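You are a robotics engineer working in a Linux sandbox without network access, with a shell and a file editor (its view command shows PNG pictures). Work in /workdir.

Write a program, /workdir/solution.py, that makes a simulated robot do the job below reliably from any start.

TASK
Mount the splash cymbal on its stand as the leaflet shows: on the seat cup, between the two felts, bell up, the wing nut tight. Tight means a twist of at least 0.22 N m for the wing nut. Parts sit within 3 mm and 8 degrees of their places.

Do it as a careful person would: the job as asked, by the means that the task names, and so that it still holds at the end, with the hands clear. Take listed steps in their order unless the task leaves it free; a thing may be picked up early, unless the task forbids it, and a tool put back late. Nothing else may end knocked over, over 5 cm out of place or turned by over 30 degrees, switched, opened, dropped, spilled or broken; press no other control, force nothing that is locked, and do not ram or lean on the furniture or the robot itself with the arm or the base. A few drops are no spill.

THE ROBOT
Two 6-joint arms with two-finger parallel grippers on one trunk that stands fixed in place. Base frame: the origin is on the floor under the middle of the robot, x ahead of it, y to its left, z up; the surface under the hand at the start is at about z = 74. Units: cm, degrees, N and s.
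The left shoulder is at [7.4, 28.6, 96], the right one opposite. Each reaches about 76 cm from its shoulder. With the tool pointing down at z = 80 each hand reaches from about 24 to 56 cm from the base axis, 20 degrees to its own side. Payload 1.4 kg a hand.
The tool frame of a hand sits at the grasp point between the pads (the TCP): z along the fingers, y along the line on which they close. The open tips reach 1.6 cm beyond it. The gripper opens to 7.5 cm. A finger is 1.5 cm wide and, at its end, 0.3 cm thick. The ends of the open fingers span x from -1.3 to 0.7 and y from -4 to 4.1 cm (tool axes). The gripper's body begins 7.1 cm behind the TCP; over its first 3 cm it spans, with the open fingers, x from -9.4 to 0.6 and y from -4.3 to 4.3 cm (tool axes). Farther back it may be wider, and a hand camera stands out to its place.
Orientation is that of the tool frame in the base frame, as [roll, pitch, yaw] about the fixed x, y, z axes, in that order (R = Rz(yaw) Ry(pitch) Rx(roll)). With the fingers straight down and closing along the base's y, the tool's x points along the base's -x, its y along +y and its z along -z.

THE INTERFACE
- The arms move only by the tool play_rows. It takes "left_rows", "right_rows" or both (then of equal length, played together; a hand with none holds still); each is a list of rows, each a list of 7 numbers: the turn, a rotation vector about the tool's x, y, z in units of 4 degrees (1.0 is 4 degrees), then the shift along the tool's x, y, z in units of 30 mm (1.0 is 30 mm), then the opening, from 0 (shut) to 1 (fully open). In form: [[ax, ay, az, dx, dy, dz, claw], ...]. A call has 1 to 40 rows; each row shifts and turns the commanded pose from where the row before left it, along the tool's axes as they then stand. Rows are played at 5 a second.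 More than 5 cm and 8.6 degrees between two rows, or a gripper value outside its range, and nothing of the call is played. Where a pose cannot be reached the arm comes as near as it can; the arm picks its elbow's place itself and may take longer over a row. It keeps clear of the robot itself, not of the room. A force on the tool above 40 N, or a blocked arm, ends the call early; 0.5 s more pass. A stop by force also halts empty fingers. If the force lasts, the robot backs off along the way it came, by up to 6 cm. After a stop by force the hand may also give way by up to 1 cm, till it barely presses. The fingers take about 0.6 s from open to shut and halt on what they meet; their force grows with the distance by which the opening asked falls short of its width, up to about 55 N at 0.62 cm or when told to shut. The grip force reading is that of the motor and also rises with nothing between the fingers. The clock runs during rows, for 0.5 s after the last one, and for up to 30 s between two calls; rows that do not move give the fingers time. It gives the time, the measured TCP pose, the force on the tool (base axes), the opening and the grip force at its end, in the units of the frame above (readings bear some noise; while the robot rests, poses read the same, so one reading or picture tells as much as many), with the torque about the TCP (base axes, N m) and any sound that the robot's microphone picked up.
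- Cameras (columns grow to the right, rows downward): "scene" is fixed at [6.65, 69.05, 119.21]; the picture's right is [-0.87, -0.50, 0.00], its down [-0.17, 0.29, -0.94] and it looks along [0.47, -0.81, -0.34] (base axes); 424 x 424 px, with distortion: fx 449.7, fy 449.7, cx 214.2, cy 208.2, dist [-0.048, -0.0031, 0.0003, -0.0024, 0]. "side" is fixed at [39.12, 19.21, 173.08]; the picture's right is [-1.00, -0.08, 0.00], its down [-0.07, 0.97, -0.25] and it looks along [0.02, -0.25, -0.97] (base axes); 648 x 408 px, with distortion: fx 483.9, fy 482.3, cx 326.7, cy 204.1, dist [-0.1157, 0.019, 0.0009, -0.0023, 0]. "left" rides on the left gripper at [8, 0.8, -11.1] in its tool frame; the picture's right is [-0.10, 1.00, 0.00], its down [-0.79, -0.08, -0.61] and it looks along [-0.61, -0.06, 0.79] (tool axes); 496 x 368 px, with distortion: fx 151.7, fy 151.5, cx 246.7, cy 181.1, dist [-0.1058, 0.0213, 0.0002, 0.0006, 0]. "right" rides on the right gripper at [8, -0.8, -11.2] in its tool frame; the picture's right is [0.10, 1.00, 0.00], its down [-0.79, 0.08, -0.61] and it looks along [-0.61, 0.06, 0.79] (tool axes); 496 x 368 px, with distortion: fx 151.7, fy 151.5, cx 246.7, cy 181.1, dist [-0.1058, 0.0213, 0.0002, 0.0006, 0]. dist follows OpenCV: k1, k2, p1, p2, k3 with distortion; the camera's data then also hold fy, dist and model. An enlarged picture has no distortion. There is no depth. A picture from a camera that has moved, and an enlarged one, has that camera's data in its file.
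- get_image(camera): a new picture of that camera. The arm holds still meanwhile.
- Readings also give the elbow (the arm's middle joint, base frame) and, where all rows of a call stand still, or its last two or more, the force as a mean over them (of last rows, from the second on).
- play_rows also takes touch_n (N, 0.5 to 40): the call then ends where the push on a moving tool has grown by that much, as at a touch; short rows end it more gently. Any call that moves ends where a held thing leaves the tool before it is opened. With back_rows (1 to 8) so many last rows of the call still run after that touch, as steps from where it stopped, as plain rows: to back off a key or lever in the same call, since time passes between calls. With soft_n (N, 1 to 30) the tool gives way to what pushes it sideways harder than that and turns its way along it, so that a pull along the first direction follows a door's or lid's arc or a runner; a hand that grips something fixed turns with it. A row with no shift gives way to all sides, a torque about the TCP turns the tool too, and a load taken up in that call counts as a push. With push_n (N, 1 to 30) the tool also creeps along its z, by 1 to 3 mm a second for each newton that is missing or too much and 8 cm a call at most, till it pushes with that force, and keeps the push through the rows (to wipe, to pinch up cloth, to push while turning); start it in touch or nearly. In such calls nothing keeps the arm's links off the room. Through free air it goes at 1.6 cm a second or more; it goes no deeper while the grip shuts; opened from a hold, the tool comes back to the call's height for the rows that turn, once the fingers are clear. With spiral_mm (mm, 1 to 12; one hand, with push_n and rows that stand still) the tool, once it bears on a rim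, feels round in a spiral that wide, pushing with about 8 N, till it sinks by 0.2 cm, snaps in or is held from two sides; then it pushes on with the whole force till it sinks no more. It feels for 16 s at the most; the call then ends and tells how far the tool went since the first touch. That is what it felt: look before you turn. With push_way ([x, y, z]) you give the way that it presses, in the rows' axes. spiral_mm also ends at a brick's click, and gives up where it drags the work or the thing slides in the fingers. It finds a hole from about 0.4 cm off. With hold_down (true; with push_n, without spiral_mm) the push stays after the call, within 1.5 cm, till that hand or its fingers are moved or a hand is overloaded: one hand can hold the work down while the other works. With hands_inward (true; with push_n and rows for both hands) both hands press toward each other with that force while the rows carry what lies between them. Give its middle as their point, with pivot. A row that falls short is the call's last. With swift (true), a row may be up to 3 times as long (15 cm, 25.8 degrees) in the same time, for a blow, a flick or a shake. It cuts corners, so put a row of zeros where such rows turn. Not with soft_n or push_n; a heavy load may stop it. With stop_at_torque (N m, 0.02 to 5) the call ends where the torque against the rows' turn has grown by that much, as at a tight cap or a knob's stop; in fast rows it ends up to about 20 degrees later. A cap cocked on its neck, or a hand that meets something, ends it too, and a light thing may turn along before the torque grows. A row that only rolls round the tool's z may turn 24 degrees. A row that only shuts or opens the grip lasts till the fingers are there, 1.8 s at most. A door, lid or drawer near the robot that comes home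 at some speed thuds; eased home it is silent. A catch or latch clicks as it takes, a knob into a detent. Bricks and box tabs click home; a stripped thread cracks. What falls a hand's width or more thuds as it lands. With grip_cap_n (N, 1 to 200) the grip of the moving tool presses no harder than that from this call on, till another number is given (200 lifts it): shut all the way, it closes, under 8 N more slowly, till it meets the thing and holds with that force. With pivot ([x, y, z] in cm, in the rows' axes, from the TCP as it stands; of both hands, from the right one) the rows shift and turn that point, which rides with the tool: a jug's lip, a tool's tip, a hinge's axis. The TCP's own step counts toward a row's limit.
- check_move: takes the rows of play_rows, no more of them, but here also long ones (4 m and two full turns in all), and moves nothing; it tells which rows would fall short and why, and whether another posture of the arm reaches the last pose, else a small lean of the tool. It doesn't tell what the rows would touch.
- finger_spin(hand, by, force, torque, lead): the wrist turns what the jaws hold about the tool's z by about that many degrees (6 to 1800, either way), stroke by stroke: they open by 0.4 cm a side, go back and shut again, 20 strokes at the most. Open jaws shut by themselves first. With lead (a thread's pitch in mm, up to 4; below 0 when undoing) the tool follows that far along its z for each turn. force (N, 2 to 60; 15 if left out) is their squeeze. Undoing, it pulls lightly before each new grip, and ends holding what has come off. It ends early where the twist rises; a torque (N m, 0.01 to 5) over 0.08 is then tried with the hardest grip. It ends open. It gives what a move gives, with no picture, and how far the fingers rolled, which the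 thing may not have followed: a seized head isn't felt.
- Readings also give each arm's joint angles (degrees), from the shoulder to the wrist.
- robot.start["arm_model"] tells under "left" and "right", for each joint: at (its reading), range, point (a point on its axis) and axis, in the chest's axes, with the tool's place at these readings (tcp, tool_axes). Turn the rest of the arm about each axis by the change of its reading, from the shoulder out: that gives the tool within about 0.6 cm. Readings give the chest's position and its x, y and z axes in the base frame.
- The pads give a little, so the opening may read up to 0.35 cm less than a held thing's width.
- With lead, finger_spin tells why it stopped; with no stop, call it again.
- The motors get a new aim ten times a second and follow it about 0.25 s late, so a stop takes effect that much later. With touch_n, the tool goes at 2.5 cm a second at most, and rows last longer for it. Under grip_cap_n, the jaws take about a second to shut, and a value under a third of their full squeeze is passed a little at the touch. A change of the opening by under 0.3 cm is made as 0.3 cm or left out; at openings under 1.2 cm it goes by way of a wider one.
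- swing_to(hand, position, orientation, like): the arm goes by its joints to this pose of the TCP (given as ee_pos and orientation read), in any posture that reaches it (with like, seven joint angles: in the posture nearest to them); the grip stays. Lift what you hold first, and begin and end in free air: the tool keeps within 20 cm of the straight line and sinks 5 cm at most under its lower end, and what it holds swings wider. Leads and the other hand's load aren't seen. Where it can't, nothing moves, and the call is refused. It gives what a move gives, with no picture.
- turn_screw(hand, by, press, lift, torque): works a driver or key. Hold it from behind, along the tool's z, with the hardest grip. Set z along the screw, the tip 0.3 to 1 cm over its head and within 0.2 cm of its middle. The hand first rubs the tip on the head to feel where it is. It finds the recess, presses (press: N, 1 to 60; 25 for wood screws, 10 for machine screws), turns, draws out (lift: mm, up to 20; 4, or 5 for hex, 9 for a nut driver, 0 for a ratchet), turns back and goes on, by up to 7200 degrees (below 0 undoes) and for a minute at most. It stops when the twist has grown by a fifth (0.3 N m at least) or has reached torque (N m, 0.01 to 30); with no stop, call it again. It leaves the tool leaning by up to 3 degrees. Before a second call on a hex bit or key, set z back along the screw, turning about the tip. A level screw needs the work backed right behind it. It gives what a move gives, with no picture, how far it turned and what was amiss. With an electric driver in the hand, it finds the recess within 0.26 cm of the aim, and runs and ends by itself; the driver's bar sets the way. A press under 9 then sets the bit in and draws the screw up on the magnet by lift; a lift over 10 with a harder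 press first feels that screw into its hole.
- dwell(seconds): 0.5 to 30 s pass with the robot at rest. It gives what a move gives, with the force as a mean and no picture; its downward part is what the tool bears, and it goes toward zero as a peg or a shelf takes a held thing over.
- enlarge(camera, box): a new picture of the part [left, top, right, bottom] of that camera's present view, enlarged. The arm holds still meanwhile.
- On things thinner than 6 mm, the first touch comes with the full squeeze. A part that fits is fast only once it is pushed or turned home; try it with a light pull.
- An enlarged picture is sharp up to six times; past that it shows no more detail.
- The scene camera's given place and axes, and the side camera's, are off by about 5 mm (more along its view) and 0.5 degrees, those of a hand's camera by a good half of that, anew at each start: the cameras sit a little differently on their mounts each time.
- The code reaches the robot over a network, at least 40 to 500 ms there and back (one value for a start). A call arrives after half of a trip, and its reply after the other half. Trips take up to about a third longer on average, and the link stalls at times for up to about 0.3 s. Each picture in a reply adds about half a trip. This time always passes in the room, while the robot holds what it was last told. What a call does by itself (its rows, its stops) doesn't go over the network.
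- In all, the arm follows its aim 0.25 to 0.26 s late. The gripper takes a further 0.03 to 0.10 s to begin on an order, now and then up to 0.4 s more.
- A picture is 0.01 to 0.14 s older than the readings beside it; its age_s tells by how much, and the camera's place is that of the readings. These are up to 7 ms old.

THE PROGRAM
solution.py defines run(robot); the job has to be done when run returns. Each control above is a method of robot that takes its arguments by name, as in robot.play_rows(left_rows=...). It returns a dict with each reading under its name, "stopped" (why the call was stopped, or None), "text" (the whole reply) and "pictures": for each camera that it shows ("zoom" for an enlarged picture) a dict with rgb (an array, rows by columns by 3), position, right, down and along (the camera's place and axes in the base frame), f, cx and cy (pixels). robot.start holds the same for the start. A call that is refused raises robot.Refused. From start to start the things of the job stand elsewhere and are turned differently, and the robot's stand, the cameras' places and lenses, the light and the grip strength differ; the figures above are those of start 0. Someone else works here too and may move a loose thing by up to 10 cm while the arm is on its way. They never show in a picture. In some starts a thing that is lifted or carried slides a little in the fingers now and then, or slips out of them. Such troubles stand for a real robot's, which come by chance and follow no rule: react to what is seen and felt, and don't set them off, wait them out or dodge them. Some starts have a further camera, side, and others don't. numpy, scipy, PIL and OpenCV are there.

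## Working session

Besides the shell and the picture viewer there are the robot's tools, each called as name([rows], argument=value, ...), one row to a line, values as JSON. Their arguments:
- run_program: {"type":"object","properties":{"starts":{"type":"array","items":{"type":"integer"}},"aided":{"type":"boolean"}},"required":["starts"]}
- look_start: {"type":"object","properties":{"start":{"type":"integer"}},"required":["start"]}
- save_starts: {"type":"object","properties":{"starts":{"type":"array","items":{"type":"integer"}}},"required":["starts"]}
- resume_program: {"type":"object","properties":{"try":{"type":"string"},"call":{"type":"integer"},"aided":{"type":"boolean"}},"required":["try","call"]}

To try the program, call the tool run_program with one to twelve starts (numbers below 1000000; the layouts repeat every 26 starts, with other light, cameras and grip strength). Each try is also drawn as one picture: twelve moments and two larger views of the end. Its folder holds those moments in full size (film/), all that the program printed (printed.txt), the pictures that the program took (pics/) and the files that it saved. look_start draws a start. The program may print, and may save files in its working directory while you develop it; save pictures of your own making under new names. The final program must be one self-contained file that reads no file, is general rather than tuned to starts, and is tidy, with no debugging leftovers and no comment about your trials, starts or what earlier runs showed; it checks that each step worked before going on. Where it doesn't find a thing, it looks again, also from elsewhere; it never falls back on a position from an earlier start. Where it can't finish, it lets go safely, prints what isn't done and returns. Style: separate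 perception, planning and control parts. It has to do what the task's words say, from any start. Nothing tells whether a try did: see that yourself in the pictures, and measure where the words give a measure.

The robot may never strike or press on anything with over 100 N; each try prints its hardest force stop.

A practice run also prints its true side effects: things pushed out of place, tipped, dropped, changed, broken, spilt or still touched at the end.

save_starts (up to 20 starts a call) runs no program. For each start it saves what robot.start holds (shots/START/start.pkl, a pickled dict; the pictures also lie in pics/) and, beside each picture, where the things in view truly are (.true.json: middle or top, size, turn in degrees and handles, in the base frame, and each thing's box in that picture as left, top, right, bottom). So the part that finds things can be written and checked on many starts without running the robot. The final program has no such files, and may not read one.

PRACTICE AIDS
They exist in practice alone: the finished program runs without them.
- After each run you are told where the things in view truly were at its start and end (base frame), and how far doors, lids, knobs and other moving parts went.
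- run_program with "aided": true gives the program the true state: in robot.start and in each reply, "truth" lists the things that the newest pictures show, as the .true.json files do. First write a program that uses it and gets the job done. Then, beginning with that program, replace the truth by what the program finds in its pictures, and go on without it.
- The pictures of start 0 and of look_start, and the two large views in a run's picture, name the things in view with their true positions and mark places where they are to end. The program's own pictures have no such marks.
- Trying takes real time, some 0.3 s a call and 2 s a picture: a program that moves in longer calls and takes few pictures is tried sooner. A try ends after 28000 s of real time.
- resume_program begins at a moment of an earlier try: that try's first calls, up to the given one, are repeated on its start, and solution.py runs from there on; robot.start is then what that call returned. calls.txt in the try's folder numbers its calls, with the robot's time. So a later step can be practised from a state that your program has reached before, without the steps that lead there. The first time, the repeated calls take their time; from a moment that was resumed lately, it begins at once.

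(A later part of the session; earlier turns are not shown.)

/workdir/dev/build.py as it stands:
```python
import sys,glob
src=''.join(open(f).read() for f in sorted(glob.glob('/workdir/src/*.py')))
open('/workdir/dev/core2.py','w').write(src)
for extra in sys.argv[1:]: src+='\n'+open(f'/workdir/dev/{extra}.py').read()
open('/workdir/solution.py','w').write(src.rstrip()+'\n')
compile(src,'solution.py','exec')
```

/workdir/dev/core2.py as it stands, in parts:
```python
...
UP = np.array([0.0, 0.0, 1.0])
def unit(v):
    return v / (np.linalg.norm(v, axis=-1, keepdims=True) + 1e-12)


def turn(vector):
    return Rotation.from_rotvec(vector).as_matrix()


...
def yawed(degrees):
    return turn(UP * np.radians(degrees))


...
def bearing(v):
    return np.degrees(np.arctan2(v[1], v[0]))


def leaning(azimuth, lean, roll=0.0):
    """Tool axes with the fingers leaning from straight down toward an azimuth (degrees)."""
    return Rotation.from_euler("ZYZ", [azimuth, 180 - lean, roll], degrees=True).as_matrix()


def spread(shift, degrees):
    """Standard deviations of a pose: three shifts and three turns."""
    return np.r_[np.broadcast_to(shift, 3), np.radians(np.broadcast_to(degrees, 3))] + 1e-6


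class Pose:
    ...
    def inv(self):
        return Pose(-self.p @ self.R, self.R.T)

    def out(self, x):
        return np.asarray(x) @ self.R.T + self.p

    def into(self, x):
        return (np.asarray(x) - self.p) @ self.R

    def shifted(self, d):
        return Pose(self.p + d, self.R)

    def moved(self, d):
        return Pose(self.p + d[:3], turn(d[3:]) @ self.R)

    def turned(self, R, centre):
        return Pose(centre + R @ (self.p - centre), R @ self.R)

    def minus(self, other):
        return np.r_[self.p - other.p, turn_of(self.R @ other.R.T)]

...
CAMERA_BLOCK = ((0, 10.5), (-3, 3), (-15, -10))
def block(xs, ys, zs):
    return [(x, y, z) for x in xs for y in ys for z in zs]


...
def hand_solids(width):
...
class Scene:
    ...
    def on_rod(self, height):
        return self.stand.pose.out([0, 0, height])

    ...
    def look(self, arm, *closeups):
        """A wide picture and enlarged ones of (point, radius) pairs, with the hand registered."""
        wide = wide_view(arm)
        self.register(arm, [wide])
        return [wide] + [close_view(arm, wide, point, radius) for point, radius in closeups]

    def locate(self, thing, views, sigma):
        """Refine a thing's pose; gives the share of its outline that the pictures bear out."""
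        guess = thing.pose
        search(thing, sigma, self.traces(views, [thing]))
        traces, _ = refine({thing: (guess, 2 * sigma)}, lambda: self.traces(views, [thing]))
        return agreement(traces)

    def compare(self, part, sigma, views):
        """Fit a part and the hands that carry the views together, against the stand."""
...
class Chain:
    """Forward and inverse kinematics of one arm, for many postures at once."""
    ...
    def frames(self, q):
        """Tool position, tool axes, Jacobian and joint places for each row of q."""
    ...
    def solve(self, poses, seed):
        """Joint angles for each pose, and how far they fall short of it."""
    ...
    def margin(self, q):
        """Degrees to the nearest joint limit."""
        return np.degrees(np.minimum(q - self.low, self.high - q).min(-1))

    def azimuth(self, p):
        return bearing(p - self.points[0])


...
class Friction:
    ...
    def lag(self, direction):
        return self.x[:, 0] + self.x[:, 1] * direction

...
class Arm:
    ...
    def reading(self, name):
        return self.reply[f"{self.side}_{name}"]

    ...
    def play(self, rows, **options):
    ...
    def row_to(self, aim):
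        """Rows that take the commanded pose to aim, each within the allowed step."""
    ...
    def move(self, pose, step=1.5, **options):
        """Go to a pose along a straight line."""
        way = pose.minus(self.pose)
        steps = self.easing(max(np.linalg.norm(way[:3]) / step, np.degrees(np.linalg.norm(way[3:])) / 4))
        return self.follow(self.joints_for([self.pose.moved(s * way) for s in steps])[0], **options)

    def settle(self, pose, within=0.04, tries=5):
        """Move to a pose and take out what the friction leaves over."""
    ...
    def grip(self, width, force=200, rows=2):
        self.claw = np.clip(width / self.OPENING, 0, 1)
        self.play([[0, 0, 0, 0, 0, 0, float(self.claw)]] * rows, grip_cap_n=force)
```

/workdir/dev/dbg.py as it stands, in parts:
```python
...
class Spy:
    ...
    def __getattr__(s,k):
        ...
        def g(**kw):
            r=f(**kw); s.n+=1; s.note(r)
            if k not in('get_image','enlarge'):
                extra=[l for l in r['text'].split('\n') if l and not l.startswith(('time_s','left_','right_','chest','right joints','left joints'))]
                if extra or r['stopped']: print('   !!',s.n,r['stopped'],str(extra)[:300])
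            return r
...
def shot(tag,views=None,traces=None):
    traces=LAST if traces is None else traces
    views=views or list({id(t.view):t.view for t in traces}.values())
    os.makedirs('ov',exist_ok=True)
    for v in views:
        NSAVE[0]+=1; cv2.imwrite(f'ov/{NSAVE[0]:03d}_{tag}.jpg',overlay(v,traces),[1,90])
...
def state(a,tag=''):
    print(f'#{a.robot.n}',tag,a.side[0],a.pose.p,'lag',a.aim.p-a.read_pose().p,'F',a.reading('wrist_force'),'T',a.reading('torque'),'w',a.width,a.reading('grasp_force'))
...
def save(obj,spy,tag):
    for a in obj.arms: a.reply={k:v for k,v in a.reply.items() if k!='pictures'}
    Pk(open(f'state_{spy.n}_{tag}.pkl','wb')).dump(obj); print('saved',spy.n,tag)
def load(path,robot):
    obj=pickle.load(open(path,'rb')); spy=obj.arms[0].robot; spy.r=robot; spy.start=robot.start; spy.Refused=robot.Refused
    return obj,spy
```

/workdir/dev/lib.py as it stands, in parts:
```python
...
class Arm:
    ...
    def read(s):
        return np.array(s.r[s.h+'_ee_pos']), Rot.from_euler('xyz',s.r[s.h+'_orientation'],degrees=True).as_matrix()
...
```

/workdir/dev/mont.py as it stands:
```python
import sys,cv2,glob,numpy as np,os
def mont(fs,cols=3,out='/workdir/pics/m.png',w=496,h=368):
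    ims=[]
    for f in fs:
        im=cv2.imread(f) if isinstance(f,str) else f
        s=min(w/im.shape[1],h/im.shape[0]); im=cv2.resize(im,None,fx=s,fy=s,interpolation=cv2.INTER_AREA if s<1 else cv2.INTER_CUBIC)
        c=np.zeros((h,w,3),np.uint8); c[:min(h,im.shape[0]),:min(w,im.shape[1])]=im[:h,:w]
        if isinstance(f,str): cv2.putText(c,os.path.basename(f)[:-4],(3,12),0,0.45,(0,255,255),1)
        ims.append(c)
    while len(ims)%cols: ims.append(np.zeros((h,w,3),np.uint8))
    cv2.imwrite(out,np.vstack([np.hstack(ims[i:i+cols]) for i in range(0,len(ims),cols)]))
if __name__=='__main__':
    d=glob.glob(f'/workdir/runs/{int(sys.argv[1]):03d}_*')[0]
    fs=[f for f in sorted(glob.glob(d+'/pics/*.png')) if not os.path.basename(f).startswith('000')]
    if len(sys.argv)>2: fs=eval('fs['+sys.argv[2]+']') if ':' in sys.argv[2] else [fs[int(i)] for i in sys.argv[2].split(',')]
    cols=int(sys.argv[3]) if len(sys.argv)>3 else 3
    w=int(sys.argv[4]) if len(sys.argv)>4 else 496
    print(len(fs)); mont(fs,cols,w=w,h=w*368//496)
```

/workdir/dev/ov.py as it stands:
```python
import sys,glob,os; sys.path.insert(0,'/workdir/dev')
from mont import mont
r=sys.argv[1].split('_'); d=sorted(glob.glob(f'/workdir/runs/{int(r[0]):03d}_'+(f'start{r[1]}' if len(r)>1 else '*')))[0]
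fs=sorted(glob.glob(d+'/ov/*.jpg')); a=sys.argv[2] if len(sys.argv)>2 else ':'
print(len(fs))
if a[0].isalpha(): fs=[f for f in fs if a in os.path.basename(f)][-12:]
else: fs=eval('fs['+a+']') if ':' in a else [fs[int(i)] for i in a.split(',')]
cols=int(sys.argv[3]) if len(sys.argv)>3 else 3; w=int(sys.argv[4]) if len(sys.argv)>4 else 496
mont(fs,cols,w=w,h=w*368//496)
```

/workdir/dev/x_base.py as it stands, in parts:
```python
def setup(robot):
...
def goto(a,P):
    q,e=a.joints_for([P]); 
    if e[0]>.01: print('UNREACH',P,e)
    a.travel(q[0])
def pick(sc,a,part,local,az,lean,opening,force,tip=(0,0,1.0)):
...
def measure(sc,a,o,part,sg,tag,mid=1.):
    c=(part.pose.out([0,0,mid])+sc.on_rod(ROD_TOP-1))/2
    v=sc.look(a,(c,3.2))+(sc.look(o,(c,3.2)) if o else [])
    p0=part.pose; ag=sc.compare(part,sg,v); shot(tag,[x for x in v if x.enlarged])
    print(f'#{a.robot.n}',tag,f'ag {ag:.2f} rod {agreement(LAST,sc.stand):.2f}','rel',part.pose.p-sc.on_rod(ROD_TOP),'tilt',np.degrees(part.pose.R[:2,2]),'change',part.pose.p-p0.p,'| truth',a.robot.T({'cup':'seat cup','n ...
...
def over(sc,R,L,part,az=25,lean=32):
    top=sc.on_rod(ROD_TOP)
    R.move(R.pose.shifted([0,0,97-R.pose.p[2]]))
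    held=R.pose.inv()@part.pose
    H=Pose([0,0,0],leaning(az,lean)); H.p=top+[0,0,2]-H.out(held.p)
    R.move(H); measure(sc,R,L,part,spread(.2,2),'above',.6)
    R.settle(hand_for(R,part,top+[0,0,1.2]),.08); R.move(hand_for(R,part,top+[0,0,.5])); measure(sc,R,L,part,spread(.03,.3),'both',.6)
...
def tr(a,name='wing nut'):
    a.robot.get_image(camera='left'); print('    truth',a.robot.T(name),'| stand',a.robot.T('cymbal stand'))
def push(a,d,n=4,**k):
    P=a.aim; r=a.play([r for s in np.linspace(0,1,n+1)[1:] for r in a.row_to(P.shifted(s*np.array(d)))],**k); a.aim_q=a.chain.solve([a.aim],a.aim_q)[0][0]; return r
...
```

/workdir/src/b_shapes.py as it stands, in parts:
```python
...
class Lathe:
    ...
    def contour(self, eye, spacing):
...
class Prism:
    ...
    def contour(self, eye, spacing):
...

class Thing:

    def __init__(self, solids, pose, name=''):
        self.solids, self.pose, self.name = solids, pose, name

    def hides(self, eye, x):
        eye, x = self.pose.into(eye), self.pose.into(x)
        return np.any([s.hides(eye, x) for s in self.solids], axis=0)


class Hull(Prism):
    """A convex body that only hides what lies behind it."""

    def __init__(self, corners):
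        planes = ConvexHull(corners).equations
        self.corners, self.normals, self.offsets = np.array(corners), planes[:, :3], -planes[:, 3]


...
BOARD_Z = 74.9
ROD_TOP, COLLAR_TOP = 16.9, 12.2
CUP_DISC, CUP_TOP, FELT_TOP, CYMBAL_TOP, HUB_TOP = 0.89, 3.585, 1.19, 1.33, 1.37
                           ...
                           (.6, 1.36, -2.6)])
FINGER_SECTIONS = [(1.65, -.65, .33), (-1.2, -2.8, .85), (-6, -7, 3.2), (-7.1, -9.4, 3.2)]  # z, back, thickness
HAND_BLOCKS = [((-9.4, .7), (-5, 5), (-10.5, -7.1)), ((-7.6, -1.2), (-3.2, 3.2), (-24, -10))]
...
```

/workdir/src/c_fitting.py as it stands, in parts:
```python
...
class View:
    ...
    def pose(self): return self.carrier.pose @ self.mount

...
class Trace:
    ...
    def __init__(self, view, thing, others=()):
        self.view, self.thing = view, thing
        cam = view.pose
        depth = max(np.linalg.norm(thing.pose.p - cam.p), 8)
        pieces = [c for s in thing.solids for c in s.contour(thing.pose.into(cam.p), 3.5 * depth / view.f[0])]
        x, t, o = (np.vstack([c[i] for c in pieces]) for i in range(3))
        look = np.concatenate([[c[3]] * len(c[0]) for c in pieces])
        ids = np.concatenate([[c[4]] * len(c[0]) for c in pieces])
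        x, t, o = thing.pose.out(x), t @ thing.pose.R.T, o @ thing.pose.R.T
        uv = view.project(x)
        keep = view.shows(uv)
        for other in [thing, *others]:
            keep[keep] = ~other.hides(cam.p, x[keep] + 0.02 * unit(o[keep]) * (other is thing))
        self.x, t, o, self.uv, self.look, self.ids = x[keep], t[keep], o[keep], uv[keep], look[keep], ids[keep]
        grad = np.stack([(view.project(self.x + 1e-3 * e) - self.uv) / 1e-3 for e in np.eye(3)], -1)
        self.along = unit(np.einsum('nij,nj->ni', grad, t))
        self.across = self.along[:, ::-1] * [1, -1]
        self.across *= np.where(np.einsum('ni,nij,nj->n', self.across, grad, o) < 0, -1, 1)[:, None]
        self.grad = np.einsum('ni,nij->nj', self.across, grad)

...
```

```bash
cd /workdir/dev; cat > t.py <<'E'
from core2 import *; import pickle
np.set_printoptions(precision=3,suppress=True,linewidth=200)
for s in (0,1):
    L=pickle.load(open(f'../runs/007_start{s}/log.pkl','rb')); ch=Chain(pickle.load(open(f'../shots/{s}/start.pkl','rb')),'right')
    q=np.array([e['q'] for e in L]); lag=np.array([e['aim']-e['q'] for e in L]); J=ch.frames(q)[2]
    W=np.array([np.r_[np.array(e['F'])/100,e['T']] for e in L]); tau=np.einsum('nij,ni->nj',J,W)
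    for j in range(6):
        A=np.c_[lag[:,j],np.ones(len(L))]; k=np.linalg.lstsq(A,tau[:,j],rcond=None)[0]
        print(s,j,k,'res',(tau[:,j]-A@k).std().round(3),'tau sd',tau[:,j].std().round(3),'lag sd',np.degrees(lag[:,j].std()).round(2))
E
python3 t.py; head -20 ../runs/012_start0/printed.txt | cut -c1-200
```

```text
0 0 [-15.367  -0.052] res 0.171 tau sd 0.18 lag sd 0.22
0 1 [3.592 0.029] res 0.274 tau sd 0.277 lag sd 0.63
0 2 [-42.963  -0.007] res 0.282 tau sd 0.515 lag sd 0.57
0 3 [9.205 0.   ] res 0.326 tau sd 0.333 lag sd 0.42
0 4 [6.211 0.01 ] res 0.079 tau sd 0.083 lag sd 0.23
0 5 [-2.778 -0.008] res 0.028 tau sd 0.034 lag sd 0.39
1 0 [-14.407  -0.007] res 0.182 tau sd 0.188 lag sd 0.19
1 1 [7.174 0.047] res 0.232 tau sd 0.243 lag sd 0.56
1 2 [-39.033  -0.066] res 0.275 tau sd 0.455 lag sd 0.53
1 3 [10.868  0.01 ] res 0.275 tau sd 0.284 lag sd 0.38
1 4 [ 3.389 -0.001] res 0.081 tau sd 0.083 lag sd 0.29
1 5 [-2.247  0.004] res 0.032 tau sd 0.034 lag sd 0.29
#159 pull r [44.32 -2.91 94.15] lag [0.11 0.21 0.47] F [-1.5, -3.8, -3.8] T [0.15, -0.05, 0.04] w 4.49 21.8
   nut [-0.09 -0.02 -0.24]
    truth [45.0, -3.0, 92.6] yaw-100.0 tilt0 | stand [45.0, -3.0, 83.3] yaw-90.0 tilt0
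#161 pull r [44.34 -2.86 94.22] lag [0.09 0.16 1.09] F [-1.5, -3.3, -5.2] T [0.31, -0.11, 0.01] w 4.49 21.7
   nut [-0.1   0.02 -0.17]
    truth [45.0, -2.9, 92.6] yaw-101.0 tilt0 | stand [45.0, -3.0, 83.4] yaw-90.0 tilt0
#163 pull r [44.22 -2.85 94.25] lag [0.22 0.15 1.76] F [-2.1, -3.5, -7.8] T [0.3, -0.12, -0.04] w 4.49 22.1
   nut [-0.27  0.02 -0.15]
    truth [44.9, -2.9, 92.7] yaw-101.0 tilt0 | stand [44.9, -3.0, 83.4] yaw-92.0 tilt0
    truth [44.9, -3.0, 92.6] yaw-101.0 tilt0 | stand [44.9, -3.0, 83.3] yaw-92.0 tilt0
#172 free ag 0.78 rod 0.77 rel [-0.03 -0.02 -0.34] tilt [ 2.06 -0.47] change [ 0.2   0.14 -0.09] | truth [44.9, -3.0, 92.6] yaw-101.0 tilt0
#180 beside r [46.3  -3.62 94.32] lag [-0.11 -0.22  0.53] F [1.5, 1.4, 0.6] T [0.02, -0.01, 0.02] w 0.0 27.4
saved 180 beside
#181 orbit r [45.01 -4.75 94.66] lag [-0.99 -0.57  0.14] F [2.3, 0.6, 1.0] T [0.04, -0.03, 0.01] w 0.0 27.7
   tip r 1.50 a -71 z 1.36
    truth [44.9, -3.0, 92.6] yaw-104.0 tilt0 | stand [44.9, -3.0, 83.3] yaw-92.0 tilt0
#183 orbit r [43.77 -4.38 94.67] lag [-0.95  1.32 -0.36] F [0.0, -4.3, -0.5] T [-0.02, -0.04, 0.03] w 0.0 27.9
   tip r 1.30 a -126 z 1.37
    truth [44.9, -3.0, 92.6] yaw-138.0 tilt0 | stand [44.9, -3.0, 83.3] yaw-92.0 tilt0
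#185 orbit r [44.14 -3.55 94.62] lag [ 0.9   1.79 -0.31] F [-3.0, -4.9, 0.6] T [-0.1, 0.07, -0.01] w 0.0 27.6
```

```bash
cd /workdir/dev; cat > cymreach.py <<'E'
from core2 import *; import pickle
np.set_printoptions(precision=0,suppress=True,linewidth=220)
st=pickle.load(open('../shots/1/start.pkl','rb')); L=Chain(st,'left'); Rr=Chain(st,'right')
def pinch(gamma,flip,depth=6.2,slope=7):
    # cymbal frame; pinch point on -x; fingers point inward turned by gamma
    n=np.array([-np.sin(np.radians(slope)),0,np.cos(np.radians(slope))]); inward=np.array([n[2],0,-n[0]])
    z=turn(n*np.radians(gamma))@inward; y=flip*n; R=np.c_[np.cross(y,z),y,z]
    return Pose([-depth,0,.23],R)
pts=np.vstack([s.corners for s in hand_solids(2.)]+[block(*CAMERA_BLOCK)])
def ev(ch,poses):
    best=np.full(len(poses),-99.); Q=np.zeros((len(poses),6))
    for s in ([0,40,90,-40,90,0],[0,60,70,0,25,0],[0,60,70,0,155,0]):
        seed=np.tile(np.radians(s),(len(poses),1)); seed[:,0]=[np.radians(ch.azimuth(p.out([-4.4,0,-17])))*ch.axes[0][2] for p in poses]
        q,e=ch.solve(poses,seed); m=np.where(e<.01,ch.margin(q),-e); Q[m>best]=q[m>best]; best=np.maximum(best,m)
    P=ch.frames(Q)[3]
    low=np.minimum([p.out(pts)[:,2].min() for p in poses],P[:,2:,2].min(1)-3.5)
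    return best,low,Q
if __name__=='__main__':
  AZ=np.arange(-180,180,10)
  for flip in (1,-1):
   for g in (-90,-60,-30,0,30,60,90):
    G=pinch(g,flip); s=f'flip {flip} gamma {g} cym in tool {G.inv().p}\n'
    for S in [(45,-3),(50,-8),(50,7),(40,7)]:
        s+=f'   {S}'
        for tag,c,down in (('pick0',[S[0],S[1]+18,79.7],0),('pick10',[S[0],S[1]+18,79.7],10),('place',[*S,92],0),('low',[*S,88],0)):
            poses=[]
            for a in AZ:
                P=Pose(c,yawed(a))@G; ax=unit(np.cross(UP,P.R[:,2])); poses.append(P.turned(turn(ax*np.radians(down)),np.array(c)+[0,0,1.3]))
            m,low,Q=ev(L,poses); ok=(m>3)&(low>75.0); fa=np.array([bearing(p.R[:,2]) for p in poses])
            s+=f' {tag}:'+(f'{fa[ok].min():.0f}..{fa[ok].max():.0f}({m[ok].max():.0f})' if ok.any() else '--')
        s+='\n'
    print(s,end='')
E
time python3 cymreach.py
```

```text
flip 1 gamma -90 cym in tool [ 6. -1. -0.]
   (45, -3) pick0:-- pick10:-100..50(21) place:-40..20(21) low:-30..20(21)
   (50, -8) pick0:-- pick10:-10..40(30) place:-110..10(21) low:-110..10(21)
   (50, 7) pick0:-- pick10:10..60(27) place:-20..30(21) low:-10..30(18)
   (40, 7) pick0:-- pick10:-90..60(18) place:-0..20(13) low:10..20(8)
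flip 1 gamma -60 cym in tool [ 5. -1.  3.]
   (45, -3) pick0:-- pick10:10..40(17) place:-10..10(12) low:-0..10(9)
   (50, -8) pick0:-- pick10:-0..40(18) place:-40..10(17) low:-30..10(17)
   (50, 7) pick0:-- pick10:30..60(15) place:-0..20(10) low:10..20(8)
   (40, 7) pick0:-- pick10:30..50(13) place:-- low:--
flip 1 gamma -30 cym in tool [ 3. -1.  5.]
   (45, -3) pick0:-- pick10:20..30(7) place:-- low:--
   (50, -8) pick0:-- pick10:10..30(15) place:-20..10(12) low:-10..10(10)
   (50, 7) pick0:-- pick10:40..50(11) place:-- low:--
   (40, 7) pick0:-- pick10:-- place:-- low:--
flip 1 gamma 0 cym in tool [ 0. -1.  6.]
   (45, -3) pick0:-- pick10:30..30(4) place:-- low:--
   (50, -8) pick0:-- pick10:-80..30(10) place:0..10(5) low:--
   (50, 7) pick0:-- pick10:40..40(10) place:-- low:--
   (40, 7) pick0:-- pick10:-- place:-- low:--
flip 1 gamma 30 cym in tool [-3. -1.  5.]
   (45, -3) pick0:-- pick10:-70..30(6) place:-- low:--
   (50, -8) pick0:-- pick10:-80..30(7) place:0..10(5) low:--
   (50, 7) pick0:-- pick10:-60..50(6) place:-- low:--
   (40, 7) pick0:-- pick10:-70..50(7) place:-- low:--
flip 1 gamma 60 cym in tool [-5. -1.  3.]
   (45, -3) pick0:-- pick10:-70..40(11) place:-- low:--
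   (50, -8) pick0:-- pick10:-80..40(16) place:-100..20(16) low:-100..20(12)
   (50, 7) pick0:-- pick10:-50..60(8) place:-- low:--
   (40, 7) pick0:-- pick10:40..60(8) place:-- low:--
flip 1 gamma 90 cym in tool [-6. -1. -0.]
   (45, -3) pick0:-- pick10:-70..50(18) place:-100..20(20) low:-100..20(14)
   (50, -8) pick0:-- pick10:-70..50(18) place:-100..20(27) low:-100..20(23)
   (50, 7) pick0:-- pick10:-50..70(15) place:-90..30(16) low:-90..30(13)
   (40, 7) pick0:-- pick10:40..70(10) place:-90..-90(7) low:--
flip -1 gamma -90 cym in tool [-6.  1. -0.]
   (45, -3) pick0:-- pick10:-100..30(16) place:-100..20(19) low:-100..20(14)
   (50, -8) pick0:-- pick10:-100..30(19) place:-100..20(27) low:-100..20(23)
   (50, 7) pick0:-- pick10:-80..40(17) place:-90..30(16) low:-90..30(11)
   (40, 7) pick0:-- pick10:-90..-60(13) place:20..20(6) low:--
flip -1 gamma -60 cym in tool [-5.  1.  3.]
   (45, -3) pick0:-- pick10:-90..30(12) place:-- low:--
   (50, -8) pick0:-- pick10:-90..30(14) place:-100..20(16) low:-100..20(12)
   (50, 7) pick0:-- pick10:-70..40(12) place:-- low:--
   (40, 7) pick0:-- pick10:-70..-60(7) place:-- low:--
flip -1 gamma -30 cym in tool [-3.  1.  5.]
   (45, -3) pick0:-- pick10:-70..30(8) place:-- low:--
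   (50, -8) pick0:-- pick10:-80..30(9) place:-90..-80(5) low:--
   (50, 7) pick0:-- pick10:-70..-60(6) place:-- low:--
   (40, 7) pick0:-- pick10:-- place:-- low:--
flip -1 gamma 0 cym in tool [0. 1. 6.]
   (45, -3) pick0:-- pick10:-70..-70(6) place:-- low:--
   (50, -8) pick0:-- pick10:-80..30(12) place:-90..-80(5) low:--
   (50, 7) pick0:-- pick10:-60..-50(4) place:-- low:--
   (40, 7) pick0:-- pick10:-50..-50(4) place:-- low:--
flip -1 gamma 30 cym in tool [3. 1. 5.]
   (45, -3) pick0:-- pick10:-70..-60(7) place:-- low:--
   (50, -8) pick0:-- pick10:-80..30(14) place:-90..-60(13) low:-90..-70(10)
   (50, 7) pick0:-- pick10:-60..-50(13) place:-- low:--
   (40, 7) pick0:-- pick10:-50..-50(6) place:-- low:--
flip -1 gamma 60 cym in tool [5. 1. 3.]
   (45, -3) pick0:-- pick10:-80..-60(17) place:-90..-70(12) low:-90..-80(9)
   (50, -8) pick0:-- pick10:-80..-50(20) place:-90..-40(18) low:-90..-50(16)
   (50, 7) pick0:-- pick10:-70..-40(16) place:-80..-60(10) low:-80..-70(6)
   (40, 7) pick0:-- pick10:-70..-50(10) place:-- low:--
flip -1 gamma 90 cym in tool [ 6.  1. -0.]
   (45, -3) pick0:-- pick10:-90..60(23) place:-100..-40(21) low:-100..-60(21)
   (50, -8) pick0:-- pick10:-90..-40(30) place:-90..20(21) low:-90..20(21)
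   (50, 7) pick0:-- pick10:-70..-30(23) place:-90..-30(21) low:-90..-50(21)
   (40, 7) pick0:-- pick10:-80..80(16) place:-90..-70(14) low:-90..-80(9)
real	0m13.069s
user	0m13.072s
sys	0m0.044s
```

```bash
cd /workdir; python3 - <<'E'
s=open('src/b_shapes.py').read()
i=s.index('class Thing'); j=s.index('class Hull')
s=s[:i]+'''class Thing:
    """Solids at a pose; a soft thing is scaled along its own axes."""

    def __init__(self, solids, pose, name=""):
        self.solids, self.pose, self.name = solids, pose, name
        self.scale = np.ones(3)

    def local(self, x):
        return self.pose.into(x) / self.scale

    def hides(self, eye, x):
        eye, x = self.local(eye), self.local(x)
        return np.any([s.hides(eye, x) for s in self.solids], axis=0)


'''+s[j:]
s=s.replace("(-6, -7, 3.2), (-7.1, -9.4, 3.2)]","(-6, -7, 2.4), (-7.1, -9.4, 2.4)]")
open('src/b_shapes.py','w').write(s)
s=open('src/c_fitting.py').read()
s=s.replace("s.contour(thing.pose.into(cam.p),","s.contour(thing.local(cam.p),").replace("x, t, o = thing.pose.out(x), t @ thing.pose.R.T, o @ thing.pose.R.T","x, t, o = thing.pose.out(x * thing.scale), t * thing.scale @ thing.pose.R.T, o @ thing.pose.R.T")
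open('src/c_fitting.py','w').write(s)
E
cat > dev/x_cym.py <<'E'
def pinch(gamma,flip,depth=6.2,slope=7):
    n=np.array([-np.sin(np.radians(slope)),0,np.cos(np.radians(slope))]); inward=np.array([n[2],0,-n[0]])
    z=turn(n*np.radians(gamma))@inward; y=flip*n; R=np.c_[np.cross(y,z),y,z]
    return Pose([-depth,0,.23],R)
def run(robot):
    sc,spy=setup(robot); R,L=sc.arms; top=sc.on_rod(ROD_TOP)
    # stiffness
    R.grip(0); Rm=leaning(15,32); spot=top*[1,1,0]+[0,-26,BOARD_Z]
    goto(R,Pose(spot+[0,0,12],Rm)); sc.look(R); R.move(Pose(spot+[0,0,3],Rm)); sc.look(R); R.move(Pose(spot+[0,0,1.2],Rm),free=False); push(R,[0,0,-2.5]); A0=R.aim; rng=np.random.default_rng(0); log=[]
    for k in range(30):
        P=A0.moved(rng.normal(size=6)*spread([.7,.7,.7],1.5)); R.play([r for s in(.25,.5,.75,1,1,1,1) for r in R.row_to(R.aim.moved(s*P.minus(R.aim)))]); R.aim_q=R.chain.solve([R.aim],R.aim_q)[0][0]
        log.append(dict(q=R.q,aim=R.aim_q,F=R.reading('wrist_force'),T=R.reading('torque'),tip=R.pose.out([.6,0,1.6])))
    pickle.dump(log,open('log.pkl','wb')); push(R,[0,0,6]); R.move(R.pose.shifted([0,0,12]))
    goto(L,Pose(top+[0,17,3],leaning(-15,28))); sc.look(L); state(L,'obs')
    pick(sc,R,sc.cup,[0,0,2.5],R.chain.azimuth(sc.cup.pose.p),32,4,30)
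    over(sc,R,L,sc.cup); down(sc,R,sc.cup,(-.6,-1.4,-2.5,-4.5))
    R.grip(3); R.load=None; R.move(R.pose.shifted([0,0,8])); sc.cup.pose=Pose(sc.on_rod(COLLAR_TOP))
    f=sc.felts[1]; az=R.chain.azimuth(f.pose.p); f.pose.R=yawed(az)
    pick(sc,R,f,[0,0,1.0],az,32,6,4)
    v=sc.look(R,(f.pose.p+[0,0,.6],2.5)); p0=f.pose
    for s in np.arange(.84,1.01,.02):
        f.pose=p0; f.scale=np.array([1,s,1]); print(f'{s:.2f}:{sc.locate(f,v[1:],spread(.1,1)):.2f}',end=' ')
    f.pose=p0; f.scale[1]=(R.width+.03)/3.57
    over(sc,R,L,f); down(sc,R,f,(-.6,-1.4,-2,-3,-3.8)); measure(sc,R,L,f,spread(.1,1),'in')
    R.grip(6); R.load=None; f.scale[1]=1; R.move(R.pose.shifted([0,0,7])); f.pose=Pose(sc.on_rod(COLLAR_TOP+CUP_DISC)); measure(sc,R,L,f,spread(.1,1),'done')
    save(sc,spy,'felt1')
    c=sc.cymbal; goto(R,Pose(top+[-3,-15,8],leaning(40,28))); v=sc.look(R)
    v=sc.look(L,(c.pose.p,9)); print(sc.locate(c,v[1:],spread(.2,1)),c.pose); shot('cym')
    G=pinch(90,-1); az=-70; P=Pose(c.pose.p,yawed(az-90))@G; want=leaning(az,85,-90); print(P.R[:,2],want[:,2],P.R[:,1],want[:,1])
    P=P.turned(want@P.R.T,c.pose.p+[0,0,1.25]).shifted([0,0,.25]); out=-P.R[:,0]*[1,1,0]; back=-P.R[:,2]*[1,1,0]
    L.grip(4.4); goto(L,P.shifted(out*2+back*5+[0,0,10])); sc.look(L); state(L,'hover'); print(np.degrees(L.q))
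    L.move(P.shifted(out*3+back*2+[0,0,2])); v=sc.look(L,(c.pose.p,9)); state(L,'low');  print(sc.locate(c,v[1:],spread(.05,.5)),c.pose); shot('cym',v)
    L.settle(P.shifted(out*3),.2); L.settle(P,.15); state(L,'in'); sc.look(L); state(L,'in'); print(P.p,np.degrees(L.q)); sc.look(R,(P.p,9)); tr(R,'splash cymbal')
    save(sc,spy,'cymready')
    L.grip(0,200,3); state(L,'pinched'); tr(R,'splash cymbal'); c.pose=L.pose@G.inv(); L.load=c
    L.move(L.pose.shifted([0,0,4])); state(L,'lifted'); tr(R,'splash cymbal'); print(c.pose)
    v=sc.look(L,(c.pose.p,9))+sc.look(R,(c.pose.p,9)); print(sc.compare(c,spread(.3,3),v),c.pose,L.pose.into(c.pose.p),G.inv().p); shot('held',v)
    save(sc,spy,'cymheld')
E
python3 dev/build.py dbg x_base x_cym
```

```text
(no output)
```

run_program(starts=[0], aided=true)

```text
start 0: the program ran to its end; ended at 216 s after 146 calls; force stops 2, the hardest at 40 N; side effects: splash cymbal is still touched; picture: runs/013_start0/film.png
truly, at the start (base frame, cm): seat cup middle [40.5, -15.5, 76.7], turned -90.0 degrees; cymbal felt middle [50.0, -15.5, 75.5], turned -90.0 degrees; splash cymbal middle [45.0, 15.0, 80.4], turned -90.0 degrees; cymbal felt middle [47.8, -22.2, 75.5], turned -54.0 degrees; wing nut middle [40.0, -24.0, 76.1], turned -65.0 degrees; cymbal stand middle [45.0, -3.0, 83.3], turned -90.0 degrees; grey parts board middle [45.0, -3.0, 77.8], turned -90.0 degrees
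truly, at the end (base frame, cm): seat cup middle [45.2, -3.0, 88.9], turned -88.0 degrees; cymbal felt middle [50.2, -15.5, 75.5], turned -90.0 degrees; splash cymbal middle [45.2, 15.0, 84.5], turned -90.0 degrees; cymbal felt middle [45.3, -3.0, 88.6], turned -69.0 degrees; wing nut middle [40.2, -24.0, 76.1], turned -65.0 degrees; cymbal stand middle [45.2, -3.0, 83.3], turned -90.0 degrees; leaflet middle [72.9, 7.7, 87.3], turned -91.0 degrees; grey parts board middle [45.1, -3.0, 77.8], turned -90.0 degrees
elt [ 0.47  0.16 -1.5 ]
#112 in ag 0.27 rod 0.92 rel [ 0.32  0.38 -1.06] tilt [-2.33 -1.89] change [-0.07  0.13  0.28] | truth [50.2, -15.5, 75.5] yaw-90.0 tilt0 [45.4, -2.8, 91.2] yaw-45.0 tilt6
   !! 113 None ['stops so far: 2, the hardest at 40 N']
   !! 114 None ['stops so far: 2, the hardest at 40 N']
#118 done ag 0.75 rod 0.90 rel [ 0.09  0.01 -3.77] tilt [-0.47 -0.53] change [0.09 0.01 0.04] | truth [50.2, -15.5, 75.5] yaw-90.0 tilt0 [45.3, -3.0, 88.6] yaw-69.0 tilt0
saved 118 felt1
   !! 119 None ['stops so far: 2, the hardest at 40 N']
1.0 [44.88 15.04 79.79] t[-0.22 -0.19]
[ 0.34 -0.94 -0.  ] [ 0.34 -0.94 -0.09] [-0.11 -0.04 -0.99] [-0.03  0.08 -1.  ]
   !! 123 None ['stops so far: 2, the hardest at 40 N']
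   !! 124 None ['stops so far: 2, the hardest at 40 N']
#125 hover l [51.1  22.1  91.19] lag [-0.03  0.36 -0.09] F [-0.2, 0.7, 0.2] T [0.02, -0.01, 0.02] w 4.39 0.1
[-11.1   46.18 100.92 -19.76  10.93  53.06]
   !! 126 None ['stops so far: 2, the hardest at 40 N']
#128 low l [52.69 20.37 82.72] lag [0.57 0.03 0.01] F [-2.1, 0.4, 0.3] T [-0.03, 0.04, -0.04] w 4.39 0.0
0.9552238805970149 [44.81 15.01 79.73] t[-0.37  0.01]
   !! 129 None ['stops so far: 2, the hardest at 40 N']
   !! 130 None ['stops so far: 2, the hardest at 40 N']
   !! 131 None ['stops so far: 2, the hardest at 40 N']
   !! 132 None ['stops so far: 2, the hardest at 40 N']
   !! 133 None ['stops so far: 2, the hardest at 40 N']
   !! 134 None ['stops so far: 2, the hardest at 40 N']
#134 in l [50.84 17.16 81.16] lag [0.7  0.09 1.26] F [0.2, -0.1, 0.2] T [0.02, 0.0, 0.02] w 4.39 0.1
#135 in l [50.88 17.26 81.18] lag [0.7  0.09 1.26] F [0.2, -0.1, 0.2] T [0.02, 0.0, 0.02] w 4.39 0.1
[50.77 17.21 81.04] [ -4.62  64.45 102.99 -58.56  16.9   70.27]
    truth [45.1, 15.0, 80.4] yaw-90.0 tilt0 | stand [45.2, -3.0, 83.3] yaw-90.0 tilt0
saved 138 cymready
   !! 139 None ['stops so far: 2, the hardest at 40 N']
#139 pinched l [50.89 17.23 81.21] lag [0.69 0.11 1.23] F [0.5, 0.3, 1.3] T [-0.03, -0.06, 0.0] w 0.17 54.7
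    truth [45.1, 15.0, 80.8] yaw-90.0 tilt8 | stand [45.2, -3.0, 83.3] yaw-90.0 tilt0
   !! 141 None ['stops so far: 2, the hardest at 40 N']
#141 lifted l [51.03 17.2  85.02] lag [0.43 0.1  1.48] F [1.1, -0.3, -3.1] T [0.01, -0.1, 0.0] w 0.17 54.6
    truth [45.2, 15.0, 84.5] yaw-90.0 tilt9 | stand [45.2, -3.0, 83.3] yaw-90.0 tilt0
[45.26 15.18 83.94] t[-5.79 -7.32]
0.8938547486033519 [45.18 15.01 83.88] t[-5.69 -6.99] [6.34 1.   0.13] [ 6.13  0.98 -0.  ]
saved 146 cymheld
```

```bash
cd /workdir; tail -n +17 runs/013_start0/printed.txt | cut -c1-200 | head -36; cd dev; cat > t.py <<'E'
from core2 import *; import pickle
np.set_printoptions(precision=3,suppress=True,linewidth=200)
L=pickle.load(open(f'../runs/013_start0/log.pkl','rb')); ch=Chain(pickle.load(open(f'../shots/0/start.pkl','rb')),'right')
q=np.array([e['q'] for e in L]); lag=np.array([e['aim']-e['q'] for e in L]); J=ch.frames(q)[2]
W=np.array([np.r_[np.array(e['F'])/100,e['T']] for e in L]); tau=np.einsum('nij,ni->nj',J,W)
for j in range(6):
    A=np.c_[lag[:,j],np.ones(len(L))]; k=np.linalg.lstsq(A,tau[:,j],rcond=None)[0]
    print(j,k,'res',(tau[:,j]-A@k).std().round(3),'tau',tau[:,j].mean().round(2),tau[:,j].std().round(3),'lag',np.degrees(lag[:,j].mean()).round(2),np.degrees(lag[:,j].std()).round(2))
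print(np.c_[W[:,:3]*100,[e['tip'] for e in L]][:10])
E
python3 t.py
```

```text
   !! 27 None ['stops so far: 2, the hardest at 40 N']
   !! 28 None ['stops so far: 2, the hardest at 40 N']
   !! 29 None ['stops so far: 2, the hardest at 40 N']
   !! 30 None ['stops so far: 2, the hardest at 40 N']
   !! 31 None ['stops so far: 2, the hardest at 40 N']
   !! 32 None ['stops so far: 2, the hardest at 40 N']
   !! 33 None ['stops so far: 2, the hardest at 40 N']
   !! 34 None ['stops so far: 2, the hardest at 40 N']
   !! 35 None ['stops so far: 2, the hardest at 40 N']
   !! 36 None ['stops so far: 2, the hardest at 40 N']
   !! 37 None ['stops so far: 2, the hardest at 40 N']
   !! 38 None ['stops so far: 2, the hardest at 40 N']
   !! 39 None ['stops so far: 2, the hardest at 40 N']
   !! 40 None ['stops so far: 2, the hardest at 40 N']
   !! 41 None ['stops so far: 2, the hardest at 40 N']
   !! 42 None ['stops so far: 2, the hardest at 40 N']
   !! 43 None ['stops so far: 2, the hardest at 40 N']
   !! 44 None ['stops so far: 2, the hardest at 40 N']
   !! 45 None ['stops so far: 2, the hardest at 40 N']
   !! 46 None ['stops so far: 2, the hardest at 40 N']
#47 obs l [45.01 13.7  94.77] lag [0.64 0.12 0.21] F [-2.3, 0.6, -0.7] T [0.0, 0.05, 0.03] w 7.49 0.1
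   !! 48 None ['stops so far: 2, the hardest at 40 N']
   !! 50 None ['stops so far: 2, the hardest at 40 N']
   !! 51 None ['stops so far: 2, the hardest at 40 N']
locate 0.9863013698630136 [0.02 0.   0.03]
   !! 54 None ['stops so far: 2, the hardest at 40 N']
   !! 55 None ['stops so far: 2, the hardest at 40 N']
#55 at grasp r [ 39.99 -15.64  78.34] lag [-0.22 -0.04 -0.32] F [0.3, -0.2, 1.0] T [-0.02, 0.02, 0.01] w 4.01 0.0
  want [ 40.03 -15.7   78.27]
   !! 56 None ['stops so far: 2, the hardest at 40 N']
#56 gripped r [ 39.92 -15.66  78.25] lag [-0.15 -0.02 -0.23] F [0.6, -0.2, 2.0] T [-0.04, 0.05, 0.02] w 1.1 26.5
   !! 57 None ['stops so far: 2, the hardest at 40 N']
#57 lifted r [ 39.8  -15.57  83.09] lag [0.56 0.18 1.05] F [0.0, -0.1, -1.8] T [0.02, -0.02, -0.02] w 1.1 26.2
   !! 58 None ['stops so far: 2, the hardest at 40 N']
   !! 59 None ['stops so far: 2, the hardest at 40 N']
#63 above ag 0.99 rod 0.83 rel [ 0.32 -0.    1.88] tilt [0.02 0.3 ] change [ 0.03  0.09 -0.04] | truth [45.5, -3.0, 95.4] yaw-88.0 tilt0
0 [-36.005  -0.037] res 0.272 tau -0.07 0.394 lag 0.05 0.45
1 [-67.187  -0.769] res 0.585 tau -4.97 1.946 lag 3.58 1.58
2 [-50.908  -0.524] res 0.325 tau -1.41 0.656 lag 1.0 0.64
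3 [-11.254   0.015] res 0.291 tau -0.27 0.51 lag 1.46 2.13
4 [-7.385 -0.174] res 0.137 tau -0.21 0.176 lag 0.3 0.85
5 [-4.944  0.029] res 0.038 tau 0.05 0.066 lag -0.28 0.62
[[-10.4    -0.5    20.9    46.048 -28.956  74.822]
 [  0.2     0.4     0.9    46.26  -28.567  74.983]
 [  0.      0.2     1.     46.844 -28.764  74.94 ]
 [-11.6    -1.5    21.9    47.38  -28.602  74.763]
 [-12.9    -1.1    25.1    47.854 -28.751  74.7  ]
 [ -4.7     0.4    15.6    47.828 -28.966  74.774]
 [ -1.9     0.7    10.7    47.838 -28.957  74.808]
 [ -9.4    -1.5    19.1    47.891 -28.697  74.749]
 [ -8.9    -0.9    21.1    47.941 -28.671  74.78 ]
 [ -3.1     0.1    13.2    47.869 -28.9    74.792]]
```

```bash
cd /workdir; sed -i "s/'right joints','left joints'))\]/'right joints','left joints','stops so far'))]/" dev/dbg.py; grep -v 'stops so far' runs/013_start0/printed.txt | cut -c1-200 | sed -n 18,44p; head -12 runs/013_start0/printed.txt | cut -c1-420;  ls runs/013_start0/ov | tr '\n' ' '; python3 dev/ov.py 13 8,9,10,15,16,17,18,19,20 3 560
```

```text
      cup [-0.13  0.09 -2.41]
#74 z-4.5 r [44.39 -3.36 90.73] lag [-0.07 -0.22 -0.44] F [0.6, 0.1, 0.9] T [0.0, 0.0, -0.01] w 1.1 25.9
      cup [-0.01 -0.06 -4.41]
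locate 0.8053435114503816 [ 0.12  0.   -0.  ]
#86 at grasp r [ 47.39 -22.37  76.79] lag [-0.14 -0.04 -0.4 ] F [0.9, -0.2, 0.0] T [-0.04, 0.04, 0.01] w 6.0 0.1
  want [ 47.4  -22.3   76.74]
#87 gripped r [ 47.36 -22.34  76.72] lag [-0.1  -0.07 -0.33] F [-0.5, -0.1, -0.4] T [0.01, 0.02, -0.02] w 3.07 6.4
#88 lifted r [ 47.52 -22.32  81.81] lag [0.51 0.02 1.03] F [1.1, -0.1, -0.9] T [0.0, -0.01, 0.03] w 3.0 8.4
#96 above ag 0.73 rod 0.89 rel [ 0.11 -0.46  1.77] tilt [0.75 0.3 ] change [ 0.01 -0.09 -0.04] | truth [50.2, -15.5, 75.5] yaw-90.0 tilt0 [45.3, -3.4, 94.1] yaw-41.0 tilt1
#103 both ag 0.77 rod 0.93 rel [-0.09  0.21  0.42] tilt [-0.03 -0.  ] change [ 0.05 -0.01 -0.03] | truth [50.2, -15.5, 75.5] yaw-90.0 tilt0 [45.1, -2.8, 92.7] yaw-41.0 tilt0
#104 z-0.6 r [44.56 -3.14 92.85] lag [-0.08 -0.15 -0.46] F [1.7, 0.2, 0.9] T [-0.03, 0.0, -0.02] w 3.0 7.9
      felt [ 0.    0.06 -0.72]
#105 z-1.4 r [44.63 -3.09 92.58] lag [-0.08 -0.15  0.32] F [1.9, 1.3, 2.6] T [0.01, 0.07, -0.01] w 3.0 7.6
      felt [ 0.09  0.12 -0.99]
#106 z-2 r [44.7  -3.09 92.48] lag [-0.25 -0.22 -1.48] F [-0.8, -0.3, 7.1] T [-0.07, 0.07, 0.0] w 3.0 7.9
      felt [ 0.18  0.13 -1.08]
#107 z-3 r [44.81 -3.09 92.32] lag [-0.41 -0.18 -2.32] F [-1.3, -0.6, 8.2] T [-0.08, 0.02, -0.01] w 3.05 7.5
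      felt [ 0.3   0.13 -1.24]
#108 z-3.8 r [44.95 -3.07 92.05] lag [-0.57 -0.22 -2.84] F [-3.6, -2.3, 9.7] T [-0.05, -0.02, 0.0] w 3.07 5.6
      felt [ 0.47  0.16 -1.5 ]
#112 in ag 0.27 rod 0.92 rel [ 0.32  0.38 -1.06] tilt [-2.33 -1.89] change [-0.07  0.13  0.28] | truth [50.2, -15.5, 75.5] yaw-90.0 tilt0 [45.4, -2.8, 91.2] yaw-45.0 tilt6
#118 done ag 0.75 rod 0.90 rel [ 0.09  0.01 -3.77] tilt [-0.47 -0.53] change [0.09 0.01 0.04] | truth [50.2, -15.5, 75.5] yaw-90.0 tilt0 [45.3, -3.0, 88.6] yaw-69.0 tilt0
saved 118 felt1
1.0 [44.88 15.04 79.79] t[-0.22 -0.19]
[ 0.34 -0.94 -0.  ] [ 0.34 -0.94 -0.09] [-0.11 -0.04 -0.99] [-0.03  0.08 -1.  ]
#125 hover l [51.1  22.1  91.19] lag [-0.03  0.36 -0.09] F [-0.2, 0.7, 0.2] T [0.02, -0.01, 0.02] w 4.39 0.1
[-11.1   46.18 100.92 -19.76  10.93  53.06]
True True 0.9513513513513514
#3 survey l [29.27 18.03 99.14] lag [0.09 0.24 0.06] F [0.2, -1.2, 0.6] T [-0.01, 0.0, 0.02] w 7.49 0.0
True True 0.949685534591195
#6 survey r [ 29.51 -17.93  99.39] lag [-0.06 -0.08 -0.03] F [0.8, 0.4, 0.5] T [0.02, 0.01, 0.01] w 7.49 0.3
   !! 15 stopped in row 4 (right hand): the force on the tool passed its limit at 40 N (the readings are from after the stop); the commanded pose is now the measured one ['stops so far: 1, the hardest at 40 N', 'stopped in row 4 (right hand): the force on the tool passed its limit at 40 N (the readings are from after the stop); the commanded pose is now the measured one']
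   !! 16 stopped in row 6 (right hand): the force on the tool passed its limit at 40 N (the readings are from after the stop); the commanded pose is now the measured one ['stops so far: 2, the hardest at 40 N', 'stopped in row 6 (right hand): the force on the tool passed its limit at 40 N (the readings are from after the stop); the commanded pose is now the measured one']
   !! 17 None ['stops so far: 2, the hardest at 40 N']
   !! 18 None ['stops so far: 2, the hardest at 40 N']
   !! 19 None ['stops so far: 2, the hardest at 40 N']
   !! 20 None ['stops so far: 2, the hardest at 40 N']
   !! 21 None ['stops so far: 2, the hardest at 40 N']
   !! 22 None ['stops so far: 2, the hardest at 40 N']
001_loc.jpg 002_above.jpg 003_above.jpg 004_both.jpg 005_both.jpg 006_loc.jpg 007_above.jpg 008_above.jpg 009_both.jpg 010_both.jpg 011_in.jpg 012_in.jpg 013_done.jpg 014_done.jpg 015_cym.jpg 016_cym.jpg 017_cym.jpg 018_held.jpg 019_held.jpg 020_held.jpg 021_held.jpg 21
```

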